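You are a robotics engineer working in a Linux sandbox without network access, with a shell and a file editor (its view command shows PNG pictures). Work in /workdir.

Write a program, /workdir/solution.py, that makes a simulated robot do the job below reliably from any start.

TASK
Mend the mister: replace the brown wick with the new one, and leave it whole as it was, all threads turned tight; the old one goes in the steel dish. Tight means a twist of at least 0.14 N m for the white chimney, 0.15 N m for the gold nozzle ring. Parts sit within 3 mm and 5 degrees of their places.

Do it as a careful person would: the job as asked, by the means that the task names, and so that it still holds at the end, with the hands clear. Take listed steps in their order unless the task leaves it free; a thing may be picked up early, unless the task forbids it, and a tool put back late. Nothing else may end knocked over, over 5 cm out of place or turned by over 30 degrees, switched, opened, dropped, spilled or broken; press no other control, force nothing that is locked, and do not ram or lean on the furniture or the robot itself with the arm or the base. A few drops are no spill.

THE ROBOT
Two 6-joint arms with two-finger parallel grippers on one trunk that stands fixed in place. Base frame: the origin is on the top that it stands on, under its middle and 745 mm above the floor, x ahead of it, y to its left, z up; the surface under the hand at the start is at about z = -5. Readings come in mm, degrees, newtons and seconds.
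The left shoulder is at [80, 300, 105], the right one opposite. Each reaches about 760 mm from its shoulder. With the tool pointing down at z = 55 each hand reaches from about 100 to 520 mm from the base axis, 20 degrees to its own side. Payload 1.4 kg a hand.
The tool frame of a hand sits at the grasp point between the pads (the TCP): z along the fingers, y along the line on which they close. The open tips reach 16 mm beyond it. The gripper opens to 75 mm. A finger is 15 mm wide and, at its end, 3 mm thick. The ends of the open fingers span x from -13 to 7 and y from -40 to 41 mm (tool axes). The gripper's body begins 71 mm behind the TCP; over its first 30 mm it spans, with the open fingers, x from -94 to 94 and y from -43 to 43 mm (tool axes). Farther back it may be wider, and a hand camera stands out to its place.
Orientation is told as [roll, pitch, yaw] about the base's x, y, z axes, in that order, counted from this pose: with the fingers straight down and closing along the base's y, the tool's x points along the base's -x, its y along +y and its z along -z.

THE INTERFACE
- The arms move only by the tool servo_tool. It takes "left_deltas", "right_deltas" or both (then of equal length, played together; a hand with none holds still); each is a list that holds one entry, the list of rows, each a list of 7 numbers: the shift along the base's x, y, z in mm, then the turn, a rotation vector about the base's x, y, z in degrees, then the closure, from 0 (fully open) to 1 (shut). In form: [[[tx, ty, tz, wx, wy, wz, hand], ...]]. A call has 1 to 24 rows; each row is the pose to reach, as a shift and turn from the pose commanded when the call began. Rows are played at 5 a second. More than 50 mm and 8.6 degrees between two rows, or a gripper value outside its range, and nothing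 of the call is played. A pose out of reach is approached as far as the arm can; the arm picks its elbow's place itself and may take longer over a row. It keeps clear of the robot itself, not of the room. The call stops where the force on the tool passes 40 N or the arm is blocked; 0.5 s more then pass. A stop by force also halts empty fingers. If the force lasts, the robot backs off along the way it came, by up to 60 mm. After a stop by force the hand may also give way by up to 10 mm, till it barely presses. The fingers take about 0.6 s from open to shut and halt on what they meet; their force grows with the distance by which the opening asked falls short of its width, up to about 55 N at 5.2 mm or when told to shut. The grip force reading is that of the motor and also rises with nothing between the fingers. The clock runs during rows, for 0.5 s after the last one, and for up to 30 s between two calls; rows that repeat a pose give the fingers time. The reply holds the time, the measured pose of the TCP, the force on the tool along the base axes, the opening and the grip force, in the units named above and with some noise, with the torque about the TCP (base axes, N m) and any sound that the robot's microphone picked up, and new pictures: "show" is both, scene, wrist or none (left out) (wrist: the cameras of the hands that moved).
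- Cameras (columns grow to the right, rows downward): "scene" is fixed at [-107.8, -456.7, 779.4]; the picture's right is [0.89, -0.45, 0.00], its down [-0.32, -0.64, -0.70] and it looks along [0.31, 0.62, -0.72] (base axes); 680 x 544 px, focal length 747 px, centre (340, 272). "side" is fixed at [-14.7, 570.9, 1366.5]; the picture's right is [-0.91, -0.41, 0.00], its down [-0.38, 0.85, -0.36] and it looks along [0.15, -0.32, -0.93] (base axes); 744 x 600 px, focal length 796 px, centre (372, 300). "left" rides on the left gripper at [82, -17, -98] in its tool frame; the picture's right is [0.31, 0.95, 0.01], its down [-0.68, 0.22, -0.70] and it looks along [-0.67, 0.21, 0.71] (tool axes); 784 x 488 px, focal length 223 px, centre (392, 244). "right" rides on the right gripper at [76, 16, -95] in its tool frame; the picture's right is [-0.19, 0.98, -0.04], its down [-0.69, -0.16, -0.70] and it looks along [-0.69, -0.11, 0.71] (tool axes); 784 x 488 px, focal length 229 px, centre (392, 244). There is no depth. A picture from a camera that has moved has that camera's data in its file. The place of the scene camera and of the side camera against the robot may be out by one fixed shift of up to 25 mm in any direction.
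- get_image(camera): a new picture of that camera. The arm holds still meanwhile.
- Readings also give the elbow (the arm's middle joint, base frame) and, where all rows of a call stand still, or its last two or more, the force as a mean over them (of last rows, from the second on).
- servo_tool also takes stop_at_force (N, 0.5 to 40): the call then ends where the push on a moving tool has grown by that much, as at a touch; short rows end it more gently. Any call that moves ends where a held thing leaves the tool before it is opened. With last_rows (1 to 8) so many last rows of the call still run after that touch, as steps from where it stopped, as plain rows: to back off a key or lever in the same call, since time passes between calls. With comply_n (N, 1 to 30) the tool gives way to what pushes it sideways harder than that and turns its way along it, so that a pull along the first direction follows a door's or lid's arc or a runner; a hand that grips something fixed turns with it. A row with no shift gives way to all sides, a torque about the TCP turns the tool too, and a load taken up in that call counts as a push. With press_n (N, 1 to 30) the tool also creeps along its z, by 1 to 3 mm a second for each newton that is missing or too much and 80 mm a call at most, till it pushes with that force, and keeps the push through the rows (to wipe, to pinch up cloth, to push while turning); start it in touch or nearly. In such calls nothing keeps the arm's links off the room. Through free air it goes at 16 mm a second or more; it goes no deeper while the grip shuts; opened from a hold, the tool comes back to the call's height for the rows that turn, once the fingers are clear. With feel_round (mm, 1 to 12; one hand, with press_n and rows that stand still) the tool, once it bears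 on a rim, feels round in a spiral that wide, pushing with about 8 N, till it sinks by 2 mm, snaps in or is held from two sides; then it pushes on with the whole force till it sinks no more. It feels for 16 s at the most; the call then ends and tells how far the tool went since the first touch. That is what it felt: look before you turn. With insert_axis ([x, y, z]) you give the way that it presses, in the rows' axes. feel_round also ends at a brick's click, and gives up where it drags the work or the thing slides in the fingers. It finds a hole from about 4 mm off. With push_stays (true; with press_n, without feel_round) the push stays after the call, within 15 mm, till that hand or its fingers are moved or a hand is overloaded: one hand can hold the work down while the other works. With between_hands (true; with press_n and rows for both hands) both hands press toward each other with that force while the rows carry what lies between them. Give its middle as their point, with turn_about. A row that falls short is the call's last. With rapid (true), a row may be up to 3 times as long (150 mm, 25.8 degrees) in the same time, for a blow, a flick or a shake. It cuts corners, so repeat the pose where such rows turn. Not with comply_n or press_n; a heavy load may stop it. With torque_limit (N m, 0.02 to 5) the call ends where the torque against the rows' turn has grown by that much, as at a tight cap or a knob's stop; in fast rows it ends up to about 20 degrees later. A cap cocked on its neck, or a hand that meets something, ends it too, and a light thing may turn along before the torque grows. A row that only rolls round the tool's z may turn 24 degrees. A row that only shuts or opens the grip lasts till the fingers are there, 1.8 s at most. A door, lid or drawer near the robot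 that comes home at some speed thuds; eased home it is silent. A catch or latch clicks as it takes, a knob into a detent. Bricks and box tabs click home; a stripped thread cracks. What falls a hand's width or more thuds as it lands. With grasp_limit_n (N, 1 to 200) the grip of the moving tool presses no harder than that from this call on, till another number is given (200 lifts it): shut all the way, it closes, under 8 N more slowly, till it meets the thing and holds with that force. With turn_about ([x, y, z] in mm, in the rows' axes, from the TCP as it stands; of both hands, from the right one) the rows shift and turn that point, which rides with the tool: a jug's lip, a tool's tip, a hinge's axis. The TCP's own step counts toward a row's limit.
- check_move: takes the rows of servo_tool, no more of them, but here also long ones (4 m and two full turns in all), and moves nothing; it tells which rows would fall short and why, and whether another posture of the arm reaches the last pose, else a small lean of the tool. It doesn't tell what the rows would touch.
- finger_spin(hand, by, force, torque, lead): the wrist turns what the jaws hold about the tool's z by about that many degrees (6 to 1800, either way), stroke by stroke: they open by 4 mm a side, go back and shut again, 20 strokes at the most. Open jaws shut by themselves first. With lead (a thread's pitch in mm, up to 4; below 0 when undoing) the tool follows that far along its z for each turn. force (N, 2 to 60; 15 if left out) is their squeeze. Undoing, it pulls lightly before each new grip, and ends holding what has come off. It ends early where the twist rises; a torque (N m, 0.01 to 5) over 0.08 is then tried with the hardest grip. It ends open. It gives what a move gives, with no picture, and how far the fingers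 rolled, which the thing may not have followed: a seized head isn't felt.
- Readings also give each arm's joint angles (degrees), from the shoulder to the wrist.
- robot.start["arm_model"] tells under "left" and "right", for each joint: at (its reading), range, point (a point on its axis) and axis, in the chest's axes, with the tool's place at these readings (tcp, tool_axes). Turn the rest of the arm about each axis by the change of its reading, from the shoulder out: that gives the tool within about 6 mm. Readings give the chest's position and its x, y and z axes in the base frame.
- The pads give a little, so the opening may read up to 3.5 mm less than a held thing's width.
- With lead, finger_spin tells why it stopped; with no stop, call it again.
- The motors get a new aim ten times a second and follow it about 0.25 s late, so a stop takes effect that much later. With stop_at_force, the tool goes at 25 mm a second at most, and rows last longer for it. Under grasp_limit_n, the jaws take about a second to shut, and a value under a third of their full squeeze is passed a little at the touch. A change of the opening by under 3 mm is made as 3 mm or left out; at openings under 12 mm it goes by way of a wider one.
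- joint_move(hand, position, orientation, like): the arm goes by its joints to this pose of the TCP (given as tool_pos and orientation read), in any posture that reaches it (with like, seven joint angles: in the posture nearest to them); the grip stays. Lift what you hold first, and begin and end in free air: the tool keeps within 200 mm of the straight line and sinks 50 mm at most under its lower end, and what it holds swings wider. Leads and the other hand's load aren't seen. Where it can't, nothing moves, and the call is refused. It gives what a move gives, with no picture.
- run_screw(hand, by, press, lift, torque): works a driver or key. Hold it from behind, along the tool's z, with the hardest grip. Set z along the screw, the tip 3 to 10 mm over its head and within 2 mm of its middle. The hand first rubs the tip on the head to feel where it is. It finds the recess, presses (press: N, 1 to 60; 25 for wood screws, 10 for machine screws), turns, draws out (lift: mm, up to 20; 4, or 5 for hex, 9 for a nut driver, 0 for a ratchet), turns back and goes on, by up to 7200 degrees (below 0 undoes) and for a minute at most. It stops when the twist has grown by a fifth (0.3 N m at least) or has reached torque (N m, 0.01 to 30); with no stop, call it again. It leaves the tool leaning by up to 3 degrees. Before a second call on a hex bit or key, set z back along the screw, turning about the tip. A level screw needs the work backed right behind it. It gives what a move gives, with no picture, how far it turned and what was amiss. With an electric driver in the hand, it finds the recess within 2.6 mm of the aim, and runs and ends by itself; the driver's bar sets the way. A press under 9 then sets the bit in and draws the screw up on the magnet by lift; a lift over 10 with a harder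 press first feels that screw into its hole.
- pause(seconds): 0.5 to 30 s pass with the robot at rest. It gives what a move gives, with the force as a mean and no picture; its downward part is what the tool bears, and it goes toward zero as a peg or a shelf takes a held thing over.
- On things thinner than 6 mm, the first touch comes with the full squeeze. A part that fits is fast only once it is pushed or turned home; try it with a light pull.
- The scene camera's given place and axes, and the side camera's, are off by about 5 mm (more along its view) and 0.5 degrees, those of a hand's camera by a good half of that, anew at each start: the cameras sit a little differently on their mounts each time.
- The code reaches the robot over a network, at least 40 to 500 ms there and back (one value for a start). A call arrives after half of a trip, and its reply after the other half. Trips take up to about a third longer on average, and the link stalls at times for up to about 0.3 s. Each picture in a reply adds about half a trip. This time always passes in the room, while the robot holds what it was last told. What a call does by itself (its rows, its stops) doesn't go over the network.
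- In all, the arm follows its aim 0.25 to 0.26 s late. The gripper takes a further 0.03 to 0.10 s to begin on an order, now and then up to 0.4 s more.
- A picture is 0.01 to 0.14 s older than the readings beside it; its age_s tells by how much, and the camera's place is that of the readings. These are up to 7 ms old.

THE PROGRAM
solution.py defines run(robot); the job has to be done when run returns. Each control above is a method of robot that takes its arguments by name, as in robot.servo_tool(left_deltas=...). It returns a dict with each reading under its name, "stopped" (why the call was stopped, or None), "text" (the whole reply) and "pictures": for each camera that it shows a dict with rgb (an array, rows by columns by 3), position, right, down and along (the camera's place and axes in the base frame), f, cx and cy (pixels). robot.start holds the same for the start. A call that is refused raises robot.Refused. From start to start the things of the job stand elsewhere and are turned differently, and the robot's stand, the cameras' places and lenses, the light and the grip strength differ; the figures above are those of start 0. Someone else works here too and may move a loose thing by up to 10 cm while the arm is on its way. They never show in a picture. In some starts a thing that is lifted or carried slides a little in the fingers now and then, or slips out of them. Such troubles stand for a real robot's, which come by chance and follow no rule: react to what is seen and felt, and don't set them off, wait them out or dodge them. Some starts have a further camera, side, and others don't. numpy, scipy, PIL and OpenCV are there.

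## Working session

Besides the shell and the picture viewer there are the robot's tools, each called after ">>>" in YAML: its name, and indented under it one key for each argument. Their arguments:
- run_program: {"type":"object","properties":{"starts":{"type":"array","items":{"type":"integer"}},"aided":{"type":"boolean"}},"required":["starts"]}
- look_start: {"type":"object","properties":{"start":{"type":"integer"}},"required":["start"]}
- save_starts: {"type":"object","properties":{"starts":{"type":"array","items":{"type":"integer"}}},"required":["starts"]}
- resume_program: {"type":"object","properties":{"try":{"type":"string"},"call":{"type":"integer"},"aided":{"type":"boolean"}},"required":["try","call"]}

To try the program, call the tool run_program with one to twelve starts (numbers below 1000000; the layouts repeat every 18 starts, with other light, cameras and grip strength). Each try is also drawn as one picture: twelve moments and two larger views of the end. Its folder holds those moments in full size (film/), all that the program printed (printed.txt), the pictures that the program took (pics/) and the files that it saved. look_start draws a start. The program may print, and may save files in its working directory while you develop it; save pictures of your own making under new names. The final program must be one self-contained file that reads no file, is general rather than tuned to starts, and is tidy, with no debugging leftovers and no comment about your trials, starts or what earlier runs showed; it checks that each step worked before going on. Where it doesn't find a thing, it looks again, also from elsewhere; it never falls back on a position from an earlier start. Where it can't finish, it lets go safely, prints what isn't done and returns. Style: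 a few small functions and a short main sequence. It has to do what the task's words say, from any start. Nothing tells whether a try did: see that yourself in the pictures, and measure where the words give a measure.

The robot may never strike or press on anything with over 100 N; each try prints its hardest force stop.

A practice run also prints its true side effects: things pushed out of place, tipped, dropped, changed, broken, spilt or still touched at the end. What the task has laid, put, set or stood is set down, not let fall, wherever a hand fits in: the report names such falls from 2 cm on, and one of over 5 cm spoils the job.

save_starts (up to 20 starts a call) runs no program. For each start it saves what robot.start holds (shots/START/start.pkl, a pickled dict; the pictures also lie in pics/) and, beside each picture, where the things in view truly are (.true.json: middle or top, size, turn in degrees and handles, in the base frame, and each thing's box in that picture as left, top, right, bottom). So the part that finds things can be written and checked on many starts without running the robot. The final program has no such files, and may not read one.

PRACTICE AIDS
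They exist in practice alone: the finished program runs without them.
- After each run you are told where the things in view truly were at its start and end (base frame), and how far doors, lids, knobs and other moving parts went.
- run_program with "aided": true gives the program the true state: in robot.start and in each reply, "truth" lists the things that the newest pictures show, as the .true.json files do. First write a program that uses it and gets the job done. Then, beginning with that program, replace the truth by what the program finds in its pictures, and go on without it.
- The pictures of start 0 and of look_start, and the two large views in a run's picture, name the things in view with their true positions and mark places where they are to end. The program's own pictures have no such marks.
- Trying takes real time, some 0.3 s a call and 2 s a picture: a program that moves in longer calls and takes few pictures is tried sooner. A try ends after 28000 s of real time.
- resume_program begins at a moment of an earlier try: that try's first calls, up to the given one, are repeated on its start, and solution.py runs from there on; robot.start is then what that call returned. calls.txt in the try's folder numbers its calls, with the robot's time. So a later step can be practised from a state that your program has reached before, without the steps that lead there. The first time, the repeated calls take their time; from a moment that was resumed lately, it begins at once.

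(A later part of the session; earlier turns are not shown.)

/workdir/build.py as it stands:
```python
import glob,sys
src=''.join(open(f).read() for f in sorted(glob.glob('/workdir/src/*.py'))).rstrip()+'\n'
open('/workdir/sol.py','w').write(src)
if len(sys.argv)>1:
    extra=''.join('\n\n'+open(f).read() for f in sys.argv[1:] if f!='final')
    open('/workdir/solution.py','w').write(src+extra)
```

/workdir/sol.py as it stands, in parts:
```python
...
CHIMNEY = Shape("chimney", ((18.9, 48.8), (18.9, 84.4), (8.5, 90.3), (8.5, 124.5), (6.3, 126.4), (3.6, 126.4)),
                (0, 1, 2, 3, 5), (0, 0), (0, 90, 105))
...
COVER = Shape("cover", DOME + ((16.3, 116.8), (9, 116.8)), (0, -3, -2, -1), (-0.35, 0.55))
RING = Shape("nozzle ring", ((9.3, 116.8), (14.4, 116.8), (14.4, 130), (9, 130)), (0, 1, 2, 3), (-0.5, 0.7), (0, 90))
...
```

>>> run_program:
  starts: [210,213,26,29]
  aided: true

```text
start 210: the program ran to its end; ended at 445 s after 226 calls; force stops 0; side effects: none; picture: runs/056_start210/film.png
truly, at the start (base frame, mm): mister tank middle [145.0, 75.0, 30.0], turned -155.0 degrees; new wick middle [89.0, -102.0, 41.0], turned 114.0 degrees; wooden cover middle [145.0, 75.0, 82.0], turned -155.0 degrees; white chimney middle [145.0, 75.0, 89.0], turned -155.0 degrees; gold nozzle ring middle [145.0, 75.0, 126.0], turned -155.0 degrees; mist dish top [168.0, 553.0, 2.0], turned -57.0 degrees; mister leaflet middle [450.0, 201.0, 131.0], turned -97.0 degrees; steel dish middle [168.0, 553.0, 9.0], turned -57.0 degrees; wick stand middle [105.0, -120.0, 15.0], turned -81.0 degrees
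truly, at the end (base frame, mm): mister tank middle [145.0, 75.0, 30.0], turned -155.0 degrees; new wick middle [89.0, -102.0, 41.0], turned 114.0 degrees; wooden cover middle [145.0, 75.0, 82.0], turned 163.0 degrees; white chimney middle [145.0, 75.0, 89.0], turned -155.0 degrees; gold nozzle ring middle [244.0, 301.0, 5.0], turned 175.0 degrees; mist dish top [168.0, 553.0, 2.0], turned -57.0 degrees; mister leaflet middle [450.0, 201.0, 131.0], turned -97.0 degrees; wick stand middle [105.0, -120.0, 15.0], turned -81.0 degrees; steel dish middle [168.0, 553.0, 9.0], turned -57.0 degrees
[' cover at [2']  226   445 END cpu 113 pics 36

start 213: the program ran to its end; ended at 490 s after 275 calls; force stops 0; side effects: none; picture: runs/056_start213/film.png
truly, at the start (base frame, mm): mister tank middle [148.0, 77.0, 22.0], turned -60.0 degrees; new wick middle [127.0, -95.0, 34.0], turned 147.0 degrees; wooden cover middle [148.0, 77.0, 75.0], turned -60.0 degrees; white chimney middle [148.0, 77.0, 82.0], turned -60.0 degrees; gold nozzle ring middle [148.0, 77.0, 119.0], turned -60.0 degrees; mist dish top [280.0, 475.0, -6.0], turned -100.0 degrees; mister leaflet middle [526.0, 121.0, 123.0], turned -98.0 degrees; steel dish middle [280.0, 475.0, 1.0], turned -100.0 degrees; wick stand middle [147.0, -110.0, 7.0], turned -76.0 degrees
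truly, at the end (base frame, mm): mister tank middle [148.0, 77.0, 22.0], turned -60.0 degrees; new wick middle [127.0, -95.0, 34.0], turned 147.0 degrees; wooden cover middle [148.0, 77.0, 75.0], turned -47.0 degrees; white chimney middle [148.0, 77.0, 82.0], turned -60.0 degrees; gold nozzle ring middle [293.0, 46.0, -3.0], turned -171.0 degrees; mist dish top [280.0, 475.0, -6.0], turned -100.0 degrees; mister leaflet middle [526.0, 121.0, 123.0], turned -98.0 degrees; wick stand middle [147.0, -110.0, 7.0], turned -76.0 degrees; steel dish middle [280.0, 475.0, 1.0], turned -100.0 degrees
[' cover at [1', ' cover at [1', ' cover at [1', ' cover at [1']  275   489 END cpu 79 pics 43

start 26: the program ran to its end; ended at 460 s after 262 calls; force stops 0; side effects: none; picture: runs/056_start26/film.png
truly, at the start (base frame, mm): mister tank middle [112.0, 81.0, 28.0], turned -130.0 degrees; new wick middle [-39.0, -88.0, 39.0], turned 15.0 degrees; wooden cover middle [112.0, 81.0, 81.0], turned -130.0 degrees; white chimney middle [112.0, 81.0, 88.0], turned -130.0 degrees; gold nozzle ring middle [112.0, 81.0, 126.0], turned -130.0 degrees; mist dish top [211.0, 494.0, 0.0], turned -133.0 degrees; steel dish middle [211.0, 494.0, 7.0], turned -133.0 degrees; mister leaflet middle [314.0, 3.0, 129.0], turned -117.0 degrees; wick stand middle [-43.0, -111.0, 12.0], turned -106.0 degrees
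truly, at the end (base frame, mm): mister tank middle [111.0, 81.0, 28.0], turned -130.0 degrees; new wick middle [-39.0, -88.0, 39.0], turned 15.0 degrees; wooden cover middle [112.0, 80.0, 81.0], turned -151.0 degrees; white chimney middle [111.0, 81.0, 88.0], turned -130.0 degrees; gold nozzle ring middle [313.0, 357.0, 3.0], turned -154.0 degrees; mist dish top [211.0, 494.0, 0.0], turned -133.0 degrees; mister leaflet middle [314.0, 3.0, 129.0], turned -117.0 degrees; wick stand middle [-43.0, -111.0, 12.0], turned -106.0 degrees; steel dish middle [211.0, 494.0, 7.0], turned -133.0 degrees
[' cover at [1', ' cover at [1', ' cover at [1']  262   460 END cpu 76 pics 38

start 29: the program ran to its end; ended at 446 s after 258 calls; force stops 0; side effects: none; picture: runs/056_start29/film.png
truly, at the start (base frame, mm): mister tank middle [193.0, 202.0, 27.0], turned -145.0 degrees; new wick middle [26.0, 136.0, 39.0], turned -176.0 degrees; wooden cover middle [193.0, 202.0, 81.0], turned -145.0 degrees; white chimney middle [193.0, 202.0, 88.0], turned -145.0 degrees; gold nozzle ring middle [193.0, 202.0, 126.0], turned -145.0 degrees; mist dish top [628.0, 164.0, -1.0], turned -169.0 degrees; mister leaflet middle [376.0, -90.0, 128.0], turned -176.0 degrees; steel dish middle [628.0, 164.0, 6.0], turned -169.0 degrees; wick stand middle [11.0, 118.0, 12.0], turned -160.0 degrees
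truly, at the end (base frame, mm): mister tank middle [194.0, 203.0, 27.0], turned -145.0 degrees; new wick middle [26.0, 136.0, 39.0], turned -176.0 degrees; wooden cover middle [194.0, 203.0, 81.0], turned -140.0 degrees; white chimney middle [194.0, 203.0, 88.0], turned -145.0 degrees; gold nozzle ring middle [256.0, 92.0, 3.0], turned 114.0 degrees; mist dish top [628.0, 164.0, -1.0], turned -169.0 degrees; mister leaflet middle [376.0, -90.0, 128.0], turned -176.0 degrees; steel dish middle [628.0, 164.0, 6.0], turned -169.0 degrees
[' cover at [1', ' cover at [1', ' cover at [1']  258   446 END cpu 77 pics 39
```

```bash
cd /workdir && for d in runs/056*; do echo "== $d"; grep -h "SLIP\|meet_part\|sits\|Failed\|Error" $d/dbg.txt | sed 's/  */ /g' | cut -d' ' -f4- | cut -c1-90; done
```

```text
== runs/056_start210
find_dropped SLIP cover at [294.9 114.9 143.7]
meet_part True [295. 111. 35.] t0 w0 T[284. 112. 36.] t0 y-150.0
sits cover True [0.81, 0.82] off [-0.1 0.7 -0.1] lean 1.4
== runs/056_start213
find_dropped SLIP cover at [156.5 78.1 133.5]
sits cover True [0.87, 0.79] off [ 0.6 0.2 -1.2] lean 2.1
find_dropped SLIP cover at [155.7 76.4 162.7]
sits cover True [0.89, 0.74] off [ 0.3 -0.7 -1.5] lean 1.8
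find_dropped SLIP cover at [154.6 76.5 187.9]
sits cover True [0.9, 0.76] off [ 0.3 -1.4 -2.2] lean 1.7
find_dropped SLIP cover at [158.4 74.4 158.3]
sits cover True [0.86, 0.81] off [-0.1 0.9 -0.4] lean 1.8
sits cover True [0.86, 0.78] off [ 0.7 0.2 -0.8] lean 2.0
== runs/056_start26
find_dropped SLIP cover at [114.3 76.7 187.6]
sits cover True [0.94, 0.73] off [ 0.1 0.7 -2.3] lean 3.1
find_dropped SLIP cover at [115.6 75.7 197.5]
sits cover True [0.97, 0.81] off [-0.3 -0.3 -1.2] lean 1.3
find_dropped SLIP cover at [114.6 74.6 186.1]
sits cover True [0.95, 0.75] off [-1. 0.5 -1.4] lean 2.3
sits cover True [0.85, 0.73] off [1.3 0. 0.3] lean 2.1
== runs/056_start29
find_dropped SLIP cover at [177.7 201.7 132.9]
sits cover True [0.96, 0.82] off [-0.3 0.3 0.1] lean 0.2
find_dropped SLIP cover at [177.5 202.5 168.1]
sits cover True [0.99, 0.83] off [-0.6 -0. 0.1] lean 0.6
find_dropped SLIP cover at [183.3 198.9 192.1]
sits cover True [0.98, 0.85] off [-1.1 -0.3 0.5] lean 0.4
sits cover True [0.97, 0.88] off [0.4 0.7 0.2] lean 1.6
```

```bash
cd /workdir && cat > exp/mixed.py <<'E'
SEED = 11; CHANCE = {RING: 0.0, CHIMNEY: 0.1}; REST = 0.25; ROWS = 26
_pull2 = pull_off
def pull_off(h, name):
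    CHANCE[COVER] = 0.75 * (name != 'mister'); return _pull2(h, name)
E
python3 build.py exp/dbg.py exp/drop.py exp/mixed.py && python3 -c "import solution"
```

```text
(no output)
```

>>> run_program:
  starts: [210,213,20,22,25,27]
  aided: true

```text
start 210: the program ran to its end; ended at 1229 s after 713 calls; force stops 0; side effects: none; picture: runs/057_start210/film.png
truly, at the start (base frame, mm): mister tank middle [145.0, 75.0, 30.0], turned -155.0 degrees; new wick middle [89.0, -102.0, 41.0], turned 114.0 degrees; wooden cover middle [145.0, 75.0, 82.0], turned -155.0 degrees; white chimney middle [145.0, 75.0, 89.0], turned -155.0 degrees; gold nozzle ring middle [145.0, 75.0, 126.0], turned -155.0 degrees; mist dish top [168.0, 553.0, 2.0], turned -57.0 degrees; mister leaflet middle [450.0, 201.0, 131.0], turned -97.0 degrees; steel dish middle [168.0, 553.0, 9.0], turned -57.0 degrees; wick stand middle [105.0, -120.0, 15.0], turned -81.0 degrees
truly, at the end (base frame, mm): mister tank middle [154.0, 74.0, 30.0], turned -161.0 degrees; new wick middle [154.0, 74.0, 44.0], turned 139.0 degrees; wooden cover middle [98.0, -36.0, 41.0], turned 159.0 degrees; white chimney middle [154.0, 74.0, 89.0], turned 42.0 degrees; gold nozzle ring middle [259.0, 376.0, 5.0], turned -168.0 degrees; brown wick middle [169.0, 559.0, 7.0], turned -129.0 degrees; mist dish top [166.0, 554.0, 2.0], turned -57.0 degrees; mister leaflet middle [450.0, 201.0, 131.0], turned -97.0 degrees; wick stand middle [105.0, -120.0, 15.0], turned -81.0 degrees; steel dish middle [166.0, 554.0, 9.0], turned -57.0 degrees
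Stopped: the cover could not be reached. Not done: fit the cover, fit the nozzle ring.
[' mist head a', ' cover at [2', ' cover at [1']  713  1229 END cpu 222 pics 112

start 213: the program ran to its end; ended at 969 s after 535 calls; force stops 0; side effects: none; picture: runs/057_start213/film.png
truly, at the start (base frame, mm): mister tank middle [148.0, 77.0, 22.0], turned -60.0 degrees; new wick middle [127.0, -95.0, 34.0], turned 147.0 degrees; wooden cover middle [148.0, 77.0, 75.0], turned -60.0 degrees; white chimney middle [148.0, 77.0, 82.0], turned -60.0 degrees; gold nozzle ring middle [148.0, 77.0, 119.0], turned -60.0 degrees; mist dish top [280.0, 475.0, -6.0], turned -100.0 degrees; mister leaflet middle [526.0, 121.0, 123.0], turned -98.0 degrees; steel dish middle [280.0, 475.0, 1.0], turned -100.0 degrees; wick stand middle [147.0, -110.0, 7.0], turned -76.0 degrees
truly, at the end (base frame, mm): mister tank middle [144.0, 98.0, 22.0], turned -9.0 degrees; new wick middle [145.0, 98.0, 36.0], turned -163.0 degrees; black mist head middle [410.0, 74.0, 4.0], turned -5.0 degrees; wooden cover middle [293.0, 179.0, 29.0], turned -24.0 degrees; white chimney middle [216.0, 283.0, 31.0], turned -85.0 degrees; gold nozzle ring middle [278.0, 17.0, -3.0], turned 173.0 degrees; brown wick middle [296.0, 483.0, -1.0], turned 14.0 degrees; mist dish top [280.0, 475.0, -6.0], turned -100.0 degrees; mister leaflet middle [526.0, 121.0, 123.0], turned -98.0 degrees; steel dish middle [280.0, 475.0, 1.0], turned -100.0 degrees; wick stand middle [147.0, -110.0, 7.0], turned -76.0 degrees
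Stopped: the mist head does not sit. Not done: fit the mist head, fit the chimney, fit the cover, fit the nozzle ring.
[' mist head a']  535   969 END cpu 187 pics 92

start 20: the program ran to its end; ended at 1190 s after 685 calls; force stops 0; side effects: none; picture: runs/057_start20/film.png
truly, at the start (base frame, mm): mister tank middle [339.0, 163.0, 28.0], turned -130.0 degrees; new wick middle [207.0, 206.0, 39.0], turned -117.0 degrees; wooden cover middle [339.0, 163.0, 80.0], turned -130.0 degrees; white chimney middle [339.0, 163.0, 88.0], turned -130.0 degrees; gold nozzle ring middle [339.0, 163.0, 125.0], turned -130.0 degrees; mist dish top [746.0, 62.0, 0.0], turned 162.0 degrees; mister leaflet middle [459.0, -159.0, 129.0], turned 175.0 degrees; wick stand middle [180.0, 214.0, 12.0], turned -143.0 degrees; steel dish middle [746.0, 62.0, 7.0], turned 162.0 degrees
truly, at the end (base frame, mm): mister tank middle [338.0, 161.0, 28.0], turned -136.0 degrees; new wick middle [338.0, 161.0, 42.0], turned -138.0 degrees; wooden cover middle [248.0, 74.0, 41.0], turned -167.0 degrees; white chimney middle [338.0, 161.0, 88.0], turned -100.0 degrees; gold nozzle ring middle [298.0, 51.0, 3.0], turned 95.0 degrees; brown wick middle [763.0, 73.0, 5.0], turned -101.0 degrees; mist dish top [749.0, 61.0, 0.0], turned 162.0 degrees; mister leaflet middle [459.0, -159.0, 129.0], turned 175.0 degrees; wick stand middle [180.0, 214.0, 12.0], turned -143.0 degrees
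Stopped: the fingers did not get hold of the cover. Not done: fit the cover, fit the nozzle ring.
[' new wick at', ' chimney at ', ' cover at [2', ' cover at [2']  685  1190 END cpu 208 pics 110

start 22: the program ran to its end; ended at 1376 s after 749 calls; force stops 0; side effects: none; picture: runs/057_start22/film.png
truly, at the start (base frame, mm): mister tank middle [140.0, -49.0, 30.0], turned -86.0 degrees; new wick middle [213.0, -210.0, 43.0], turned -36.0 degrees; wooden cover middle [140.0, -49.0, 86.0], turned -86.0 degrees; white chimney middle [140.0, -49.0, 93.0], turned -86.0 degrees; gold nozzle ring middle [140.0, -49.0, 132.0], turned -86.0 degrees; mist dish top [184.0, 400.0, 2.0], turned -99.0 degrees; mister leaflet middle [487.0, 90.0, 130.0], turned -101.0 degrees; wick stand middle [198.0, -227.0, 15.0], turned -95.0 degrees; steel dish middle [184.0, 400.0, 8.0], turned -99.0 degrees
truly, at the end (base frame, mm): mister tank middle [144.0, -53.0, 30.0], turned -92.0 degrees; new wick middle [144.0, -53.0, 46.0], turned 30.0 degrees; black mist head middle [143.0, -54.0, 75.0], turned 35.0 degrees; wooden cover middle [144.0, -52.0, 86.0], turned -78.0 degrees; white chimney middle [144.0, -53.0, 93.0], turned -151.0 degrees; gold nozzle ring middle [144.0, -53.0, 132.0], turned -158.0 degrees; brown wick middle [187.0, 405.0, 7.0], turned 27.0 degrees; mist dish top [183.0, 403.0, 2.0], turned -99.0 degrees; mister leaflet middle [487.0, 90.0, 130.0], turned -101.0 degrees; wick stand middle [198.0, -227.0, 15.0], turned -95.0 degrees; steel dish middle [183.0, 403.0, 8.0], turned -99.0 degrees
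[' mist head a']  749  1376 END cpu 140 pics 104

start 25: the program ran to its end; ended at 1318 s after 707 calls; force stops 0; side effects: none; picture: runs/057_start25/film.png
truly, at the start (base frame, mm): mister tank middle [349.0, 330.0, 31.0], turned 177.0 degrees; new wick middle [137.0, 166.0, 43.0], turned -106.0 degrees; wooden cover middle [349.0, 330.0, 85.0], turned 177.0 degrees; white chimney middle [349.0, 330.0, 92.0], turned 177.0 degrees; gold nozzle ring middle [349.0, 330.0, 130.0], turned 177.0 degrees; mist dish top [647.0, 317.0, 3.0], turned -179.0 degrees; mister leaflet middle [479.0, -58.0, 132.0], turned -155.0 degrees; steel dish middle [647.0, 317.0, 10.0], turned -179.0 degrees; wick stand middle [132.0, 148.0, 15.0], turned -135.0 degrees
truly, at the end (base frame, mm): mister tank middle [348.0, 327.0, 31.0], turned 173.0 degrees; new wick middle [348.0, 327.0, 46.0], turned -94.0 degrees; wooden cover middle [469.0, 100.0, 39.0], turned -131.0 degrees; white chimney middle [348.0, 327.0, 92.0], turned -110.0 degrees; gold nozzle ring middle [470.0, 244.0, 6.0], turned 77.0 degrees; brown wick middle [628.0, 327.0, 8.0], turned -136.0 degrees; mist dish top [647.0, 317.0, 3.0], turned -179.0 degrees; mister leaflet middle [479.0, -60.0, 132.0], turned -156.0 degrees; steel dish middle [647.0, 317.0, 10.0], turned -179.0 degrees; wick stand middle [132.0, 148.0, 15.0], turned -135.0 degrees
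Stopped: the cover was not found. Not done: fit the cover, fit the nozzle ring.
[' mist head a', ' cover at [3']  707  1318 END cpu 371 pics 104

start 27: the program ran to its end; ended at 1603 s after 985 calls; force stops 0; side effects: none; picture: runs/057_start27/film.png
truly, at the start (base frame, mm): mister tank middle [186.0, 173.0, 27.0], turned -41.0 degrees; new wick middle [103.0, -129.0, 40.0], turned -66.0 degrees; wooden cover middle [186.0, 173.0, 85.0], turned -41.0 degrees; white chimney middle [186.0, 173.0, 93.0], turned -41.0 degrees; gold nozzle ring middle [186.0, 173.0, 134.0], turned -41.0 degrees; mist dish top [214.0, 432.0, -3.0], turned -144.0 degrees; mister leaflet middle [485.0, 108.0, 125.0], turned -116.0 degrees; steel dish middle [214.0, 432.0, 4.0], turned -144.0 degrees; wick stand middle [121.0, -152.0, 10.0], turned -100.0 degrees
truly, at the end (base frame, mm): mister tank middle [184.0, 171.0, 27.0], turned -44.0 degrees; new wick middle [184.0, 172.0, 43.0], turned -38.0 degrees; wooden cover middle [185.0, 171.0, 85.0], turned -111.0 degrees; white chimney middle [184.0, 172.0, 93.0], turned -177.0 degrees; gold nozzle ring middle [184.0, 172.0, 134.0], turned -89.0 degrees; brown wick middle [211.0, 451.0, 2.0], turned 87.0 degrees; mist dish top [214.0, 432.0, -3.0], turned -144.0 degrees; mister leaflet middle [487.0, 108.0, 125.0], turned -115.0 degrees; wick stand middle [121.0, -152.0, 10.0], turned -100.0 degrees; steel dish middle [214.0, 432.0, 4.0], turned -144.0 degrees
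[' chimney at ', ' new wick at']  985  1603 END cpu 317 pics 146
```

```bash
cd /workdir && for d in runs/057*; do echo "== $d"; grep -h "SLIP\|meet_part\|Failed\|Error" $d/dbg.txt | sed 's/  */ /g' | cut -d' ' -f4- | cut -c1-90 | head -14; done
```

```text
== runs/057_start20
find_dropped SLIP new wick at [288.6 171.7 110.7]
meet_part True [274. 174. 34.] t12 w-7 T[279. 180. 31.] t12 y-120.0
find_dropped SLIP chimney at [334.5 158.8 134.3]
find_dropped SLIP cover at [206.6 39.7 100.9]
meet_part True [199. 36. 36.] t0 w0 T[208. 39. 34.] t0 y-169.0
find_dropped SLIP cover at [250. 72.1 159.7]
meet_part True [241. 69. 44.] t8 w148 T[248. 74. 41.] t8 y-167.0
fingers did not get hold of the {name}")
did not get hold of the cover
== runs/057_start210
find_dropped SLIP mist head at [203.2 146.6 123.8]
meet_part False T[123. 165. 11.] t88 y-95.0 old
meet_part True [133. 165. 15.] t90 w173 T[123. 165. 11.] t88 y-95.0
find_dropped SLIP cover at [282.9 98.6 135.5]
meet_part True [295. 100. 32.] t0 w0 T[283. 101. 36.] t0 y176.0
find_dropped SLIP cover at [124.5 -42.7 164.3]
meet_part True [109. -46. 43.] t0 w0 T[ 98. -36. 41.] t5 y159.0
{name} could not be reached")
could not be reached
== runs/057_start213
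find_dropped SLIP mist head at [232.7 165.9 135.5]
meet_part False T[410. 74. 4.] t90 y-5.0
meet_part True [418. 73. 3.] t90 w85 T[410. 74. 4.] t90 y-5.0
{shape.name} does not sit")
head does not sit
== runs/057_start22
find_dropped SLIP mist head at [194.6 -35.9 107. ]
meet_part True [296. 20. 12.] t90 w-161 T[300. 21. 11.] t88 y110.0
== runs/057_start25
find_dropped SLIP mist head at [312.6 268.5 131.6]
meet_part True [288. 251. 11.] t180 w-117 T[307. 241. 15.] t159 y-150.0 old
meet_part True [231. 27. 12.] t90 w169 T[232. 20. 12.] t88 y-108.0
find_dropped SLIP cover at [380.3 298.1 204.9]
meet_part False T[469. 100. 39.] t136 y-131.0
[], targets, 270), propose, lambda spot: meet_part(hand, shape, spot))
{name} was not found")
was not found
== runs/057_start27
find_dropped SLIP chimney at [250.9 56.3 115.4]
meet_part True [306. 22. 17.] t105 w-30 T[297. 28. 13.] t101 y-120.0
find_dropped SLIP new wick at [149.9 -26.6 104.9]
meet_part True [169. -72. 1.] t90 w-49 T[161. -67. -2.] t90 y42.0
meet_part False T[200. 4. -2.] t90 y-91.0
meet_part False T[200. 4. -2.] t90 y-91.0
meet_part True [211. -2. -0.] t90 w179 T[200. 4. -2.] t90 y-91.0
meet_part True [ 87. 105. -4.] t90 w-24 T[ 77. 109. -2.] t90 y-113.0
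meet_part True [271. 29. 17.] t105 w53 T[261. 33. 12.] t105 y-35.0
```

```bash
cd /workdir && wc -l src/*.py && ls runs | tail -12
```

```text
   91 src/a_head.py
  172 src/b_shapes.py
  246 src/c_vision.py
  167 src/d_arm.py
  274 src/e_hand.py
  482 src/f_find.py
  635 src/g_job.py
 2067 total
055_start214
055_start215
056_start210
056_start213
056_start26
056_start29
057_start20
057_start210
057_start213
057_start22
057_start25
057_start27
```

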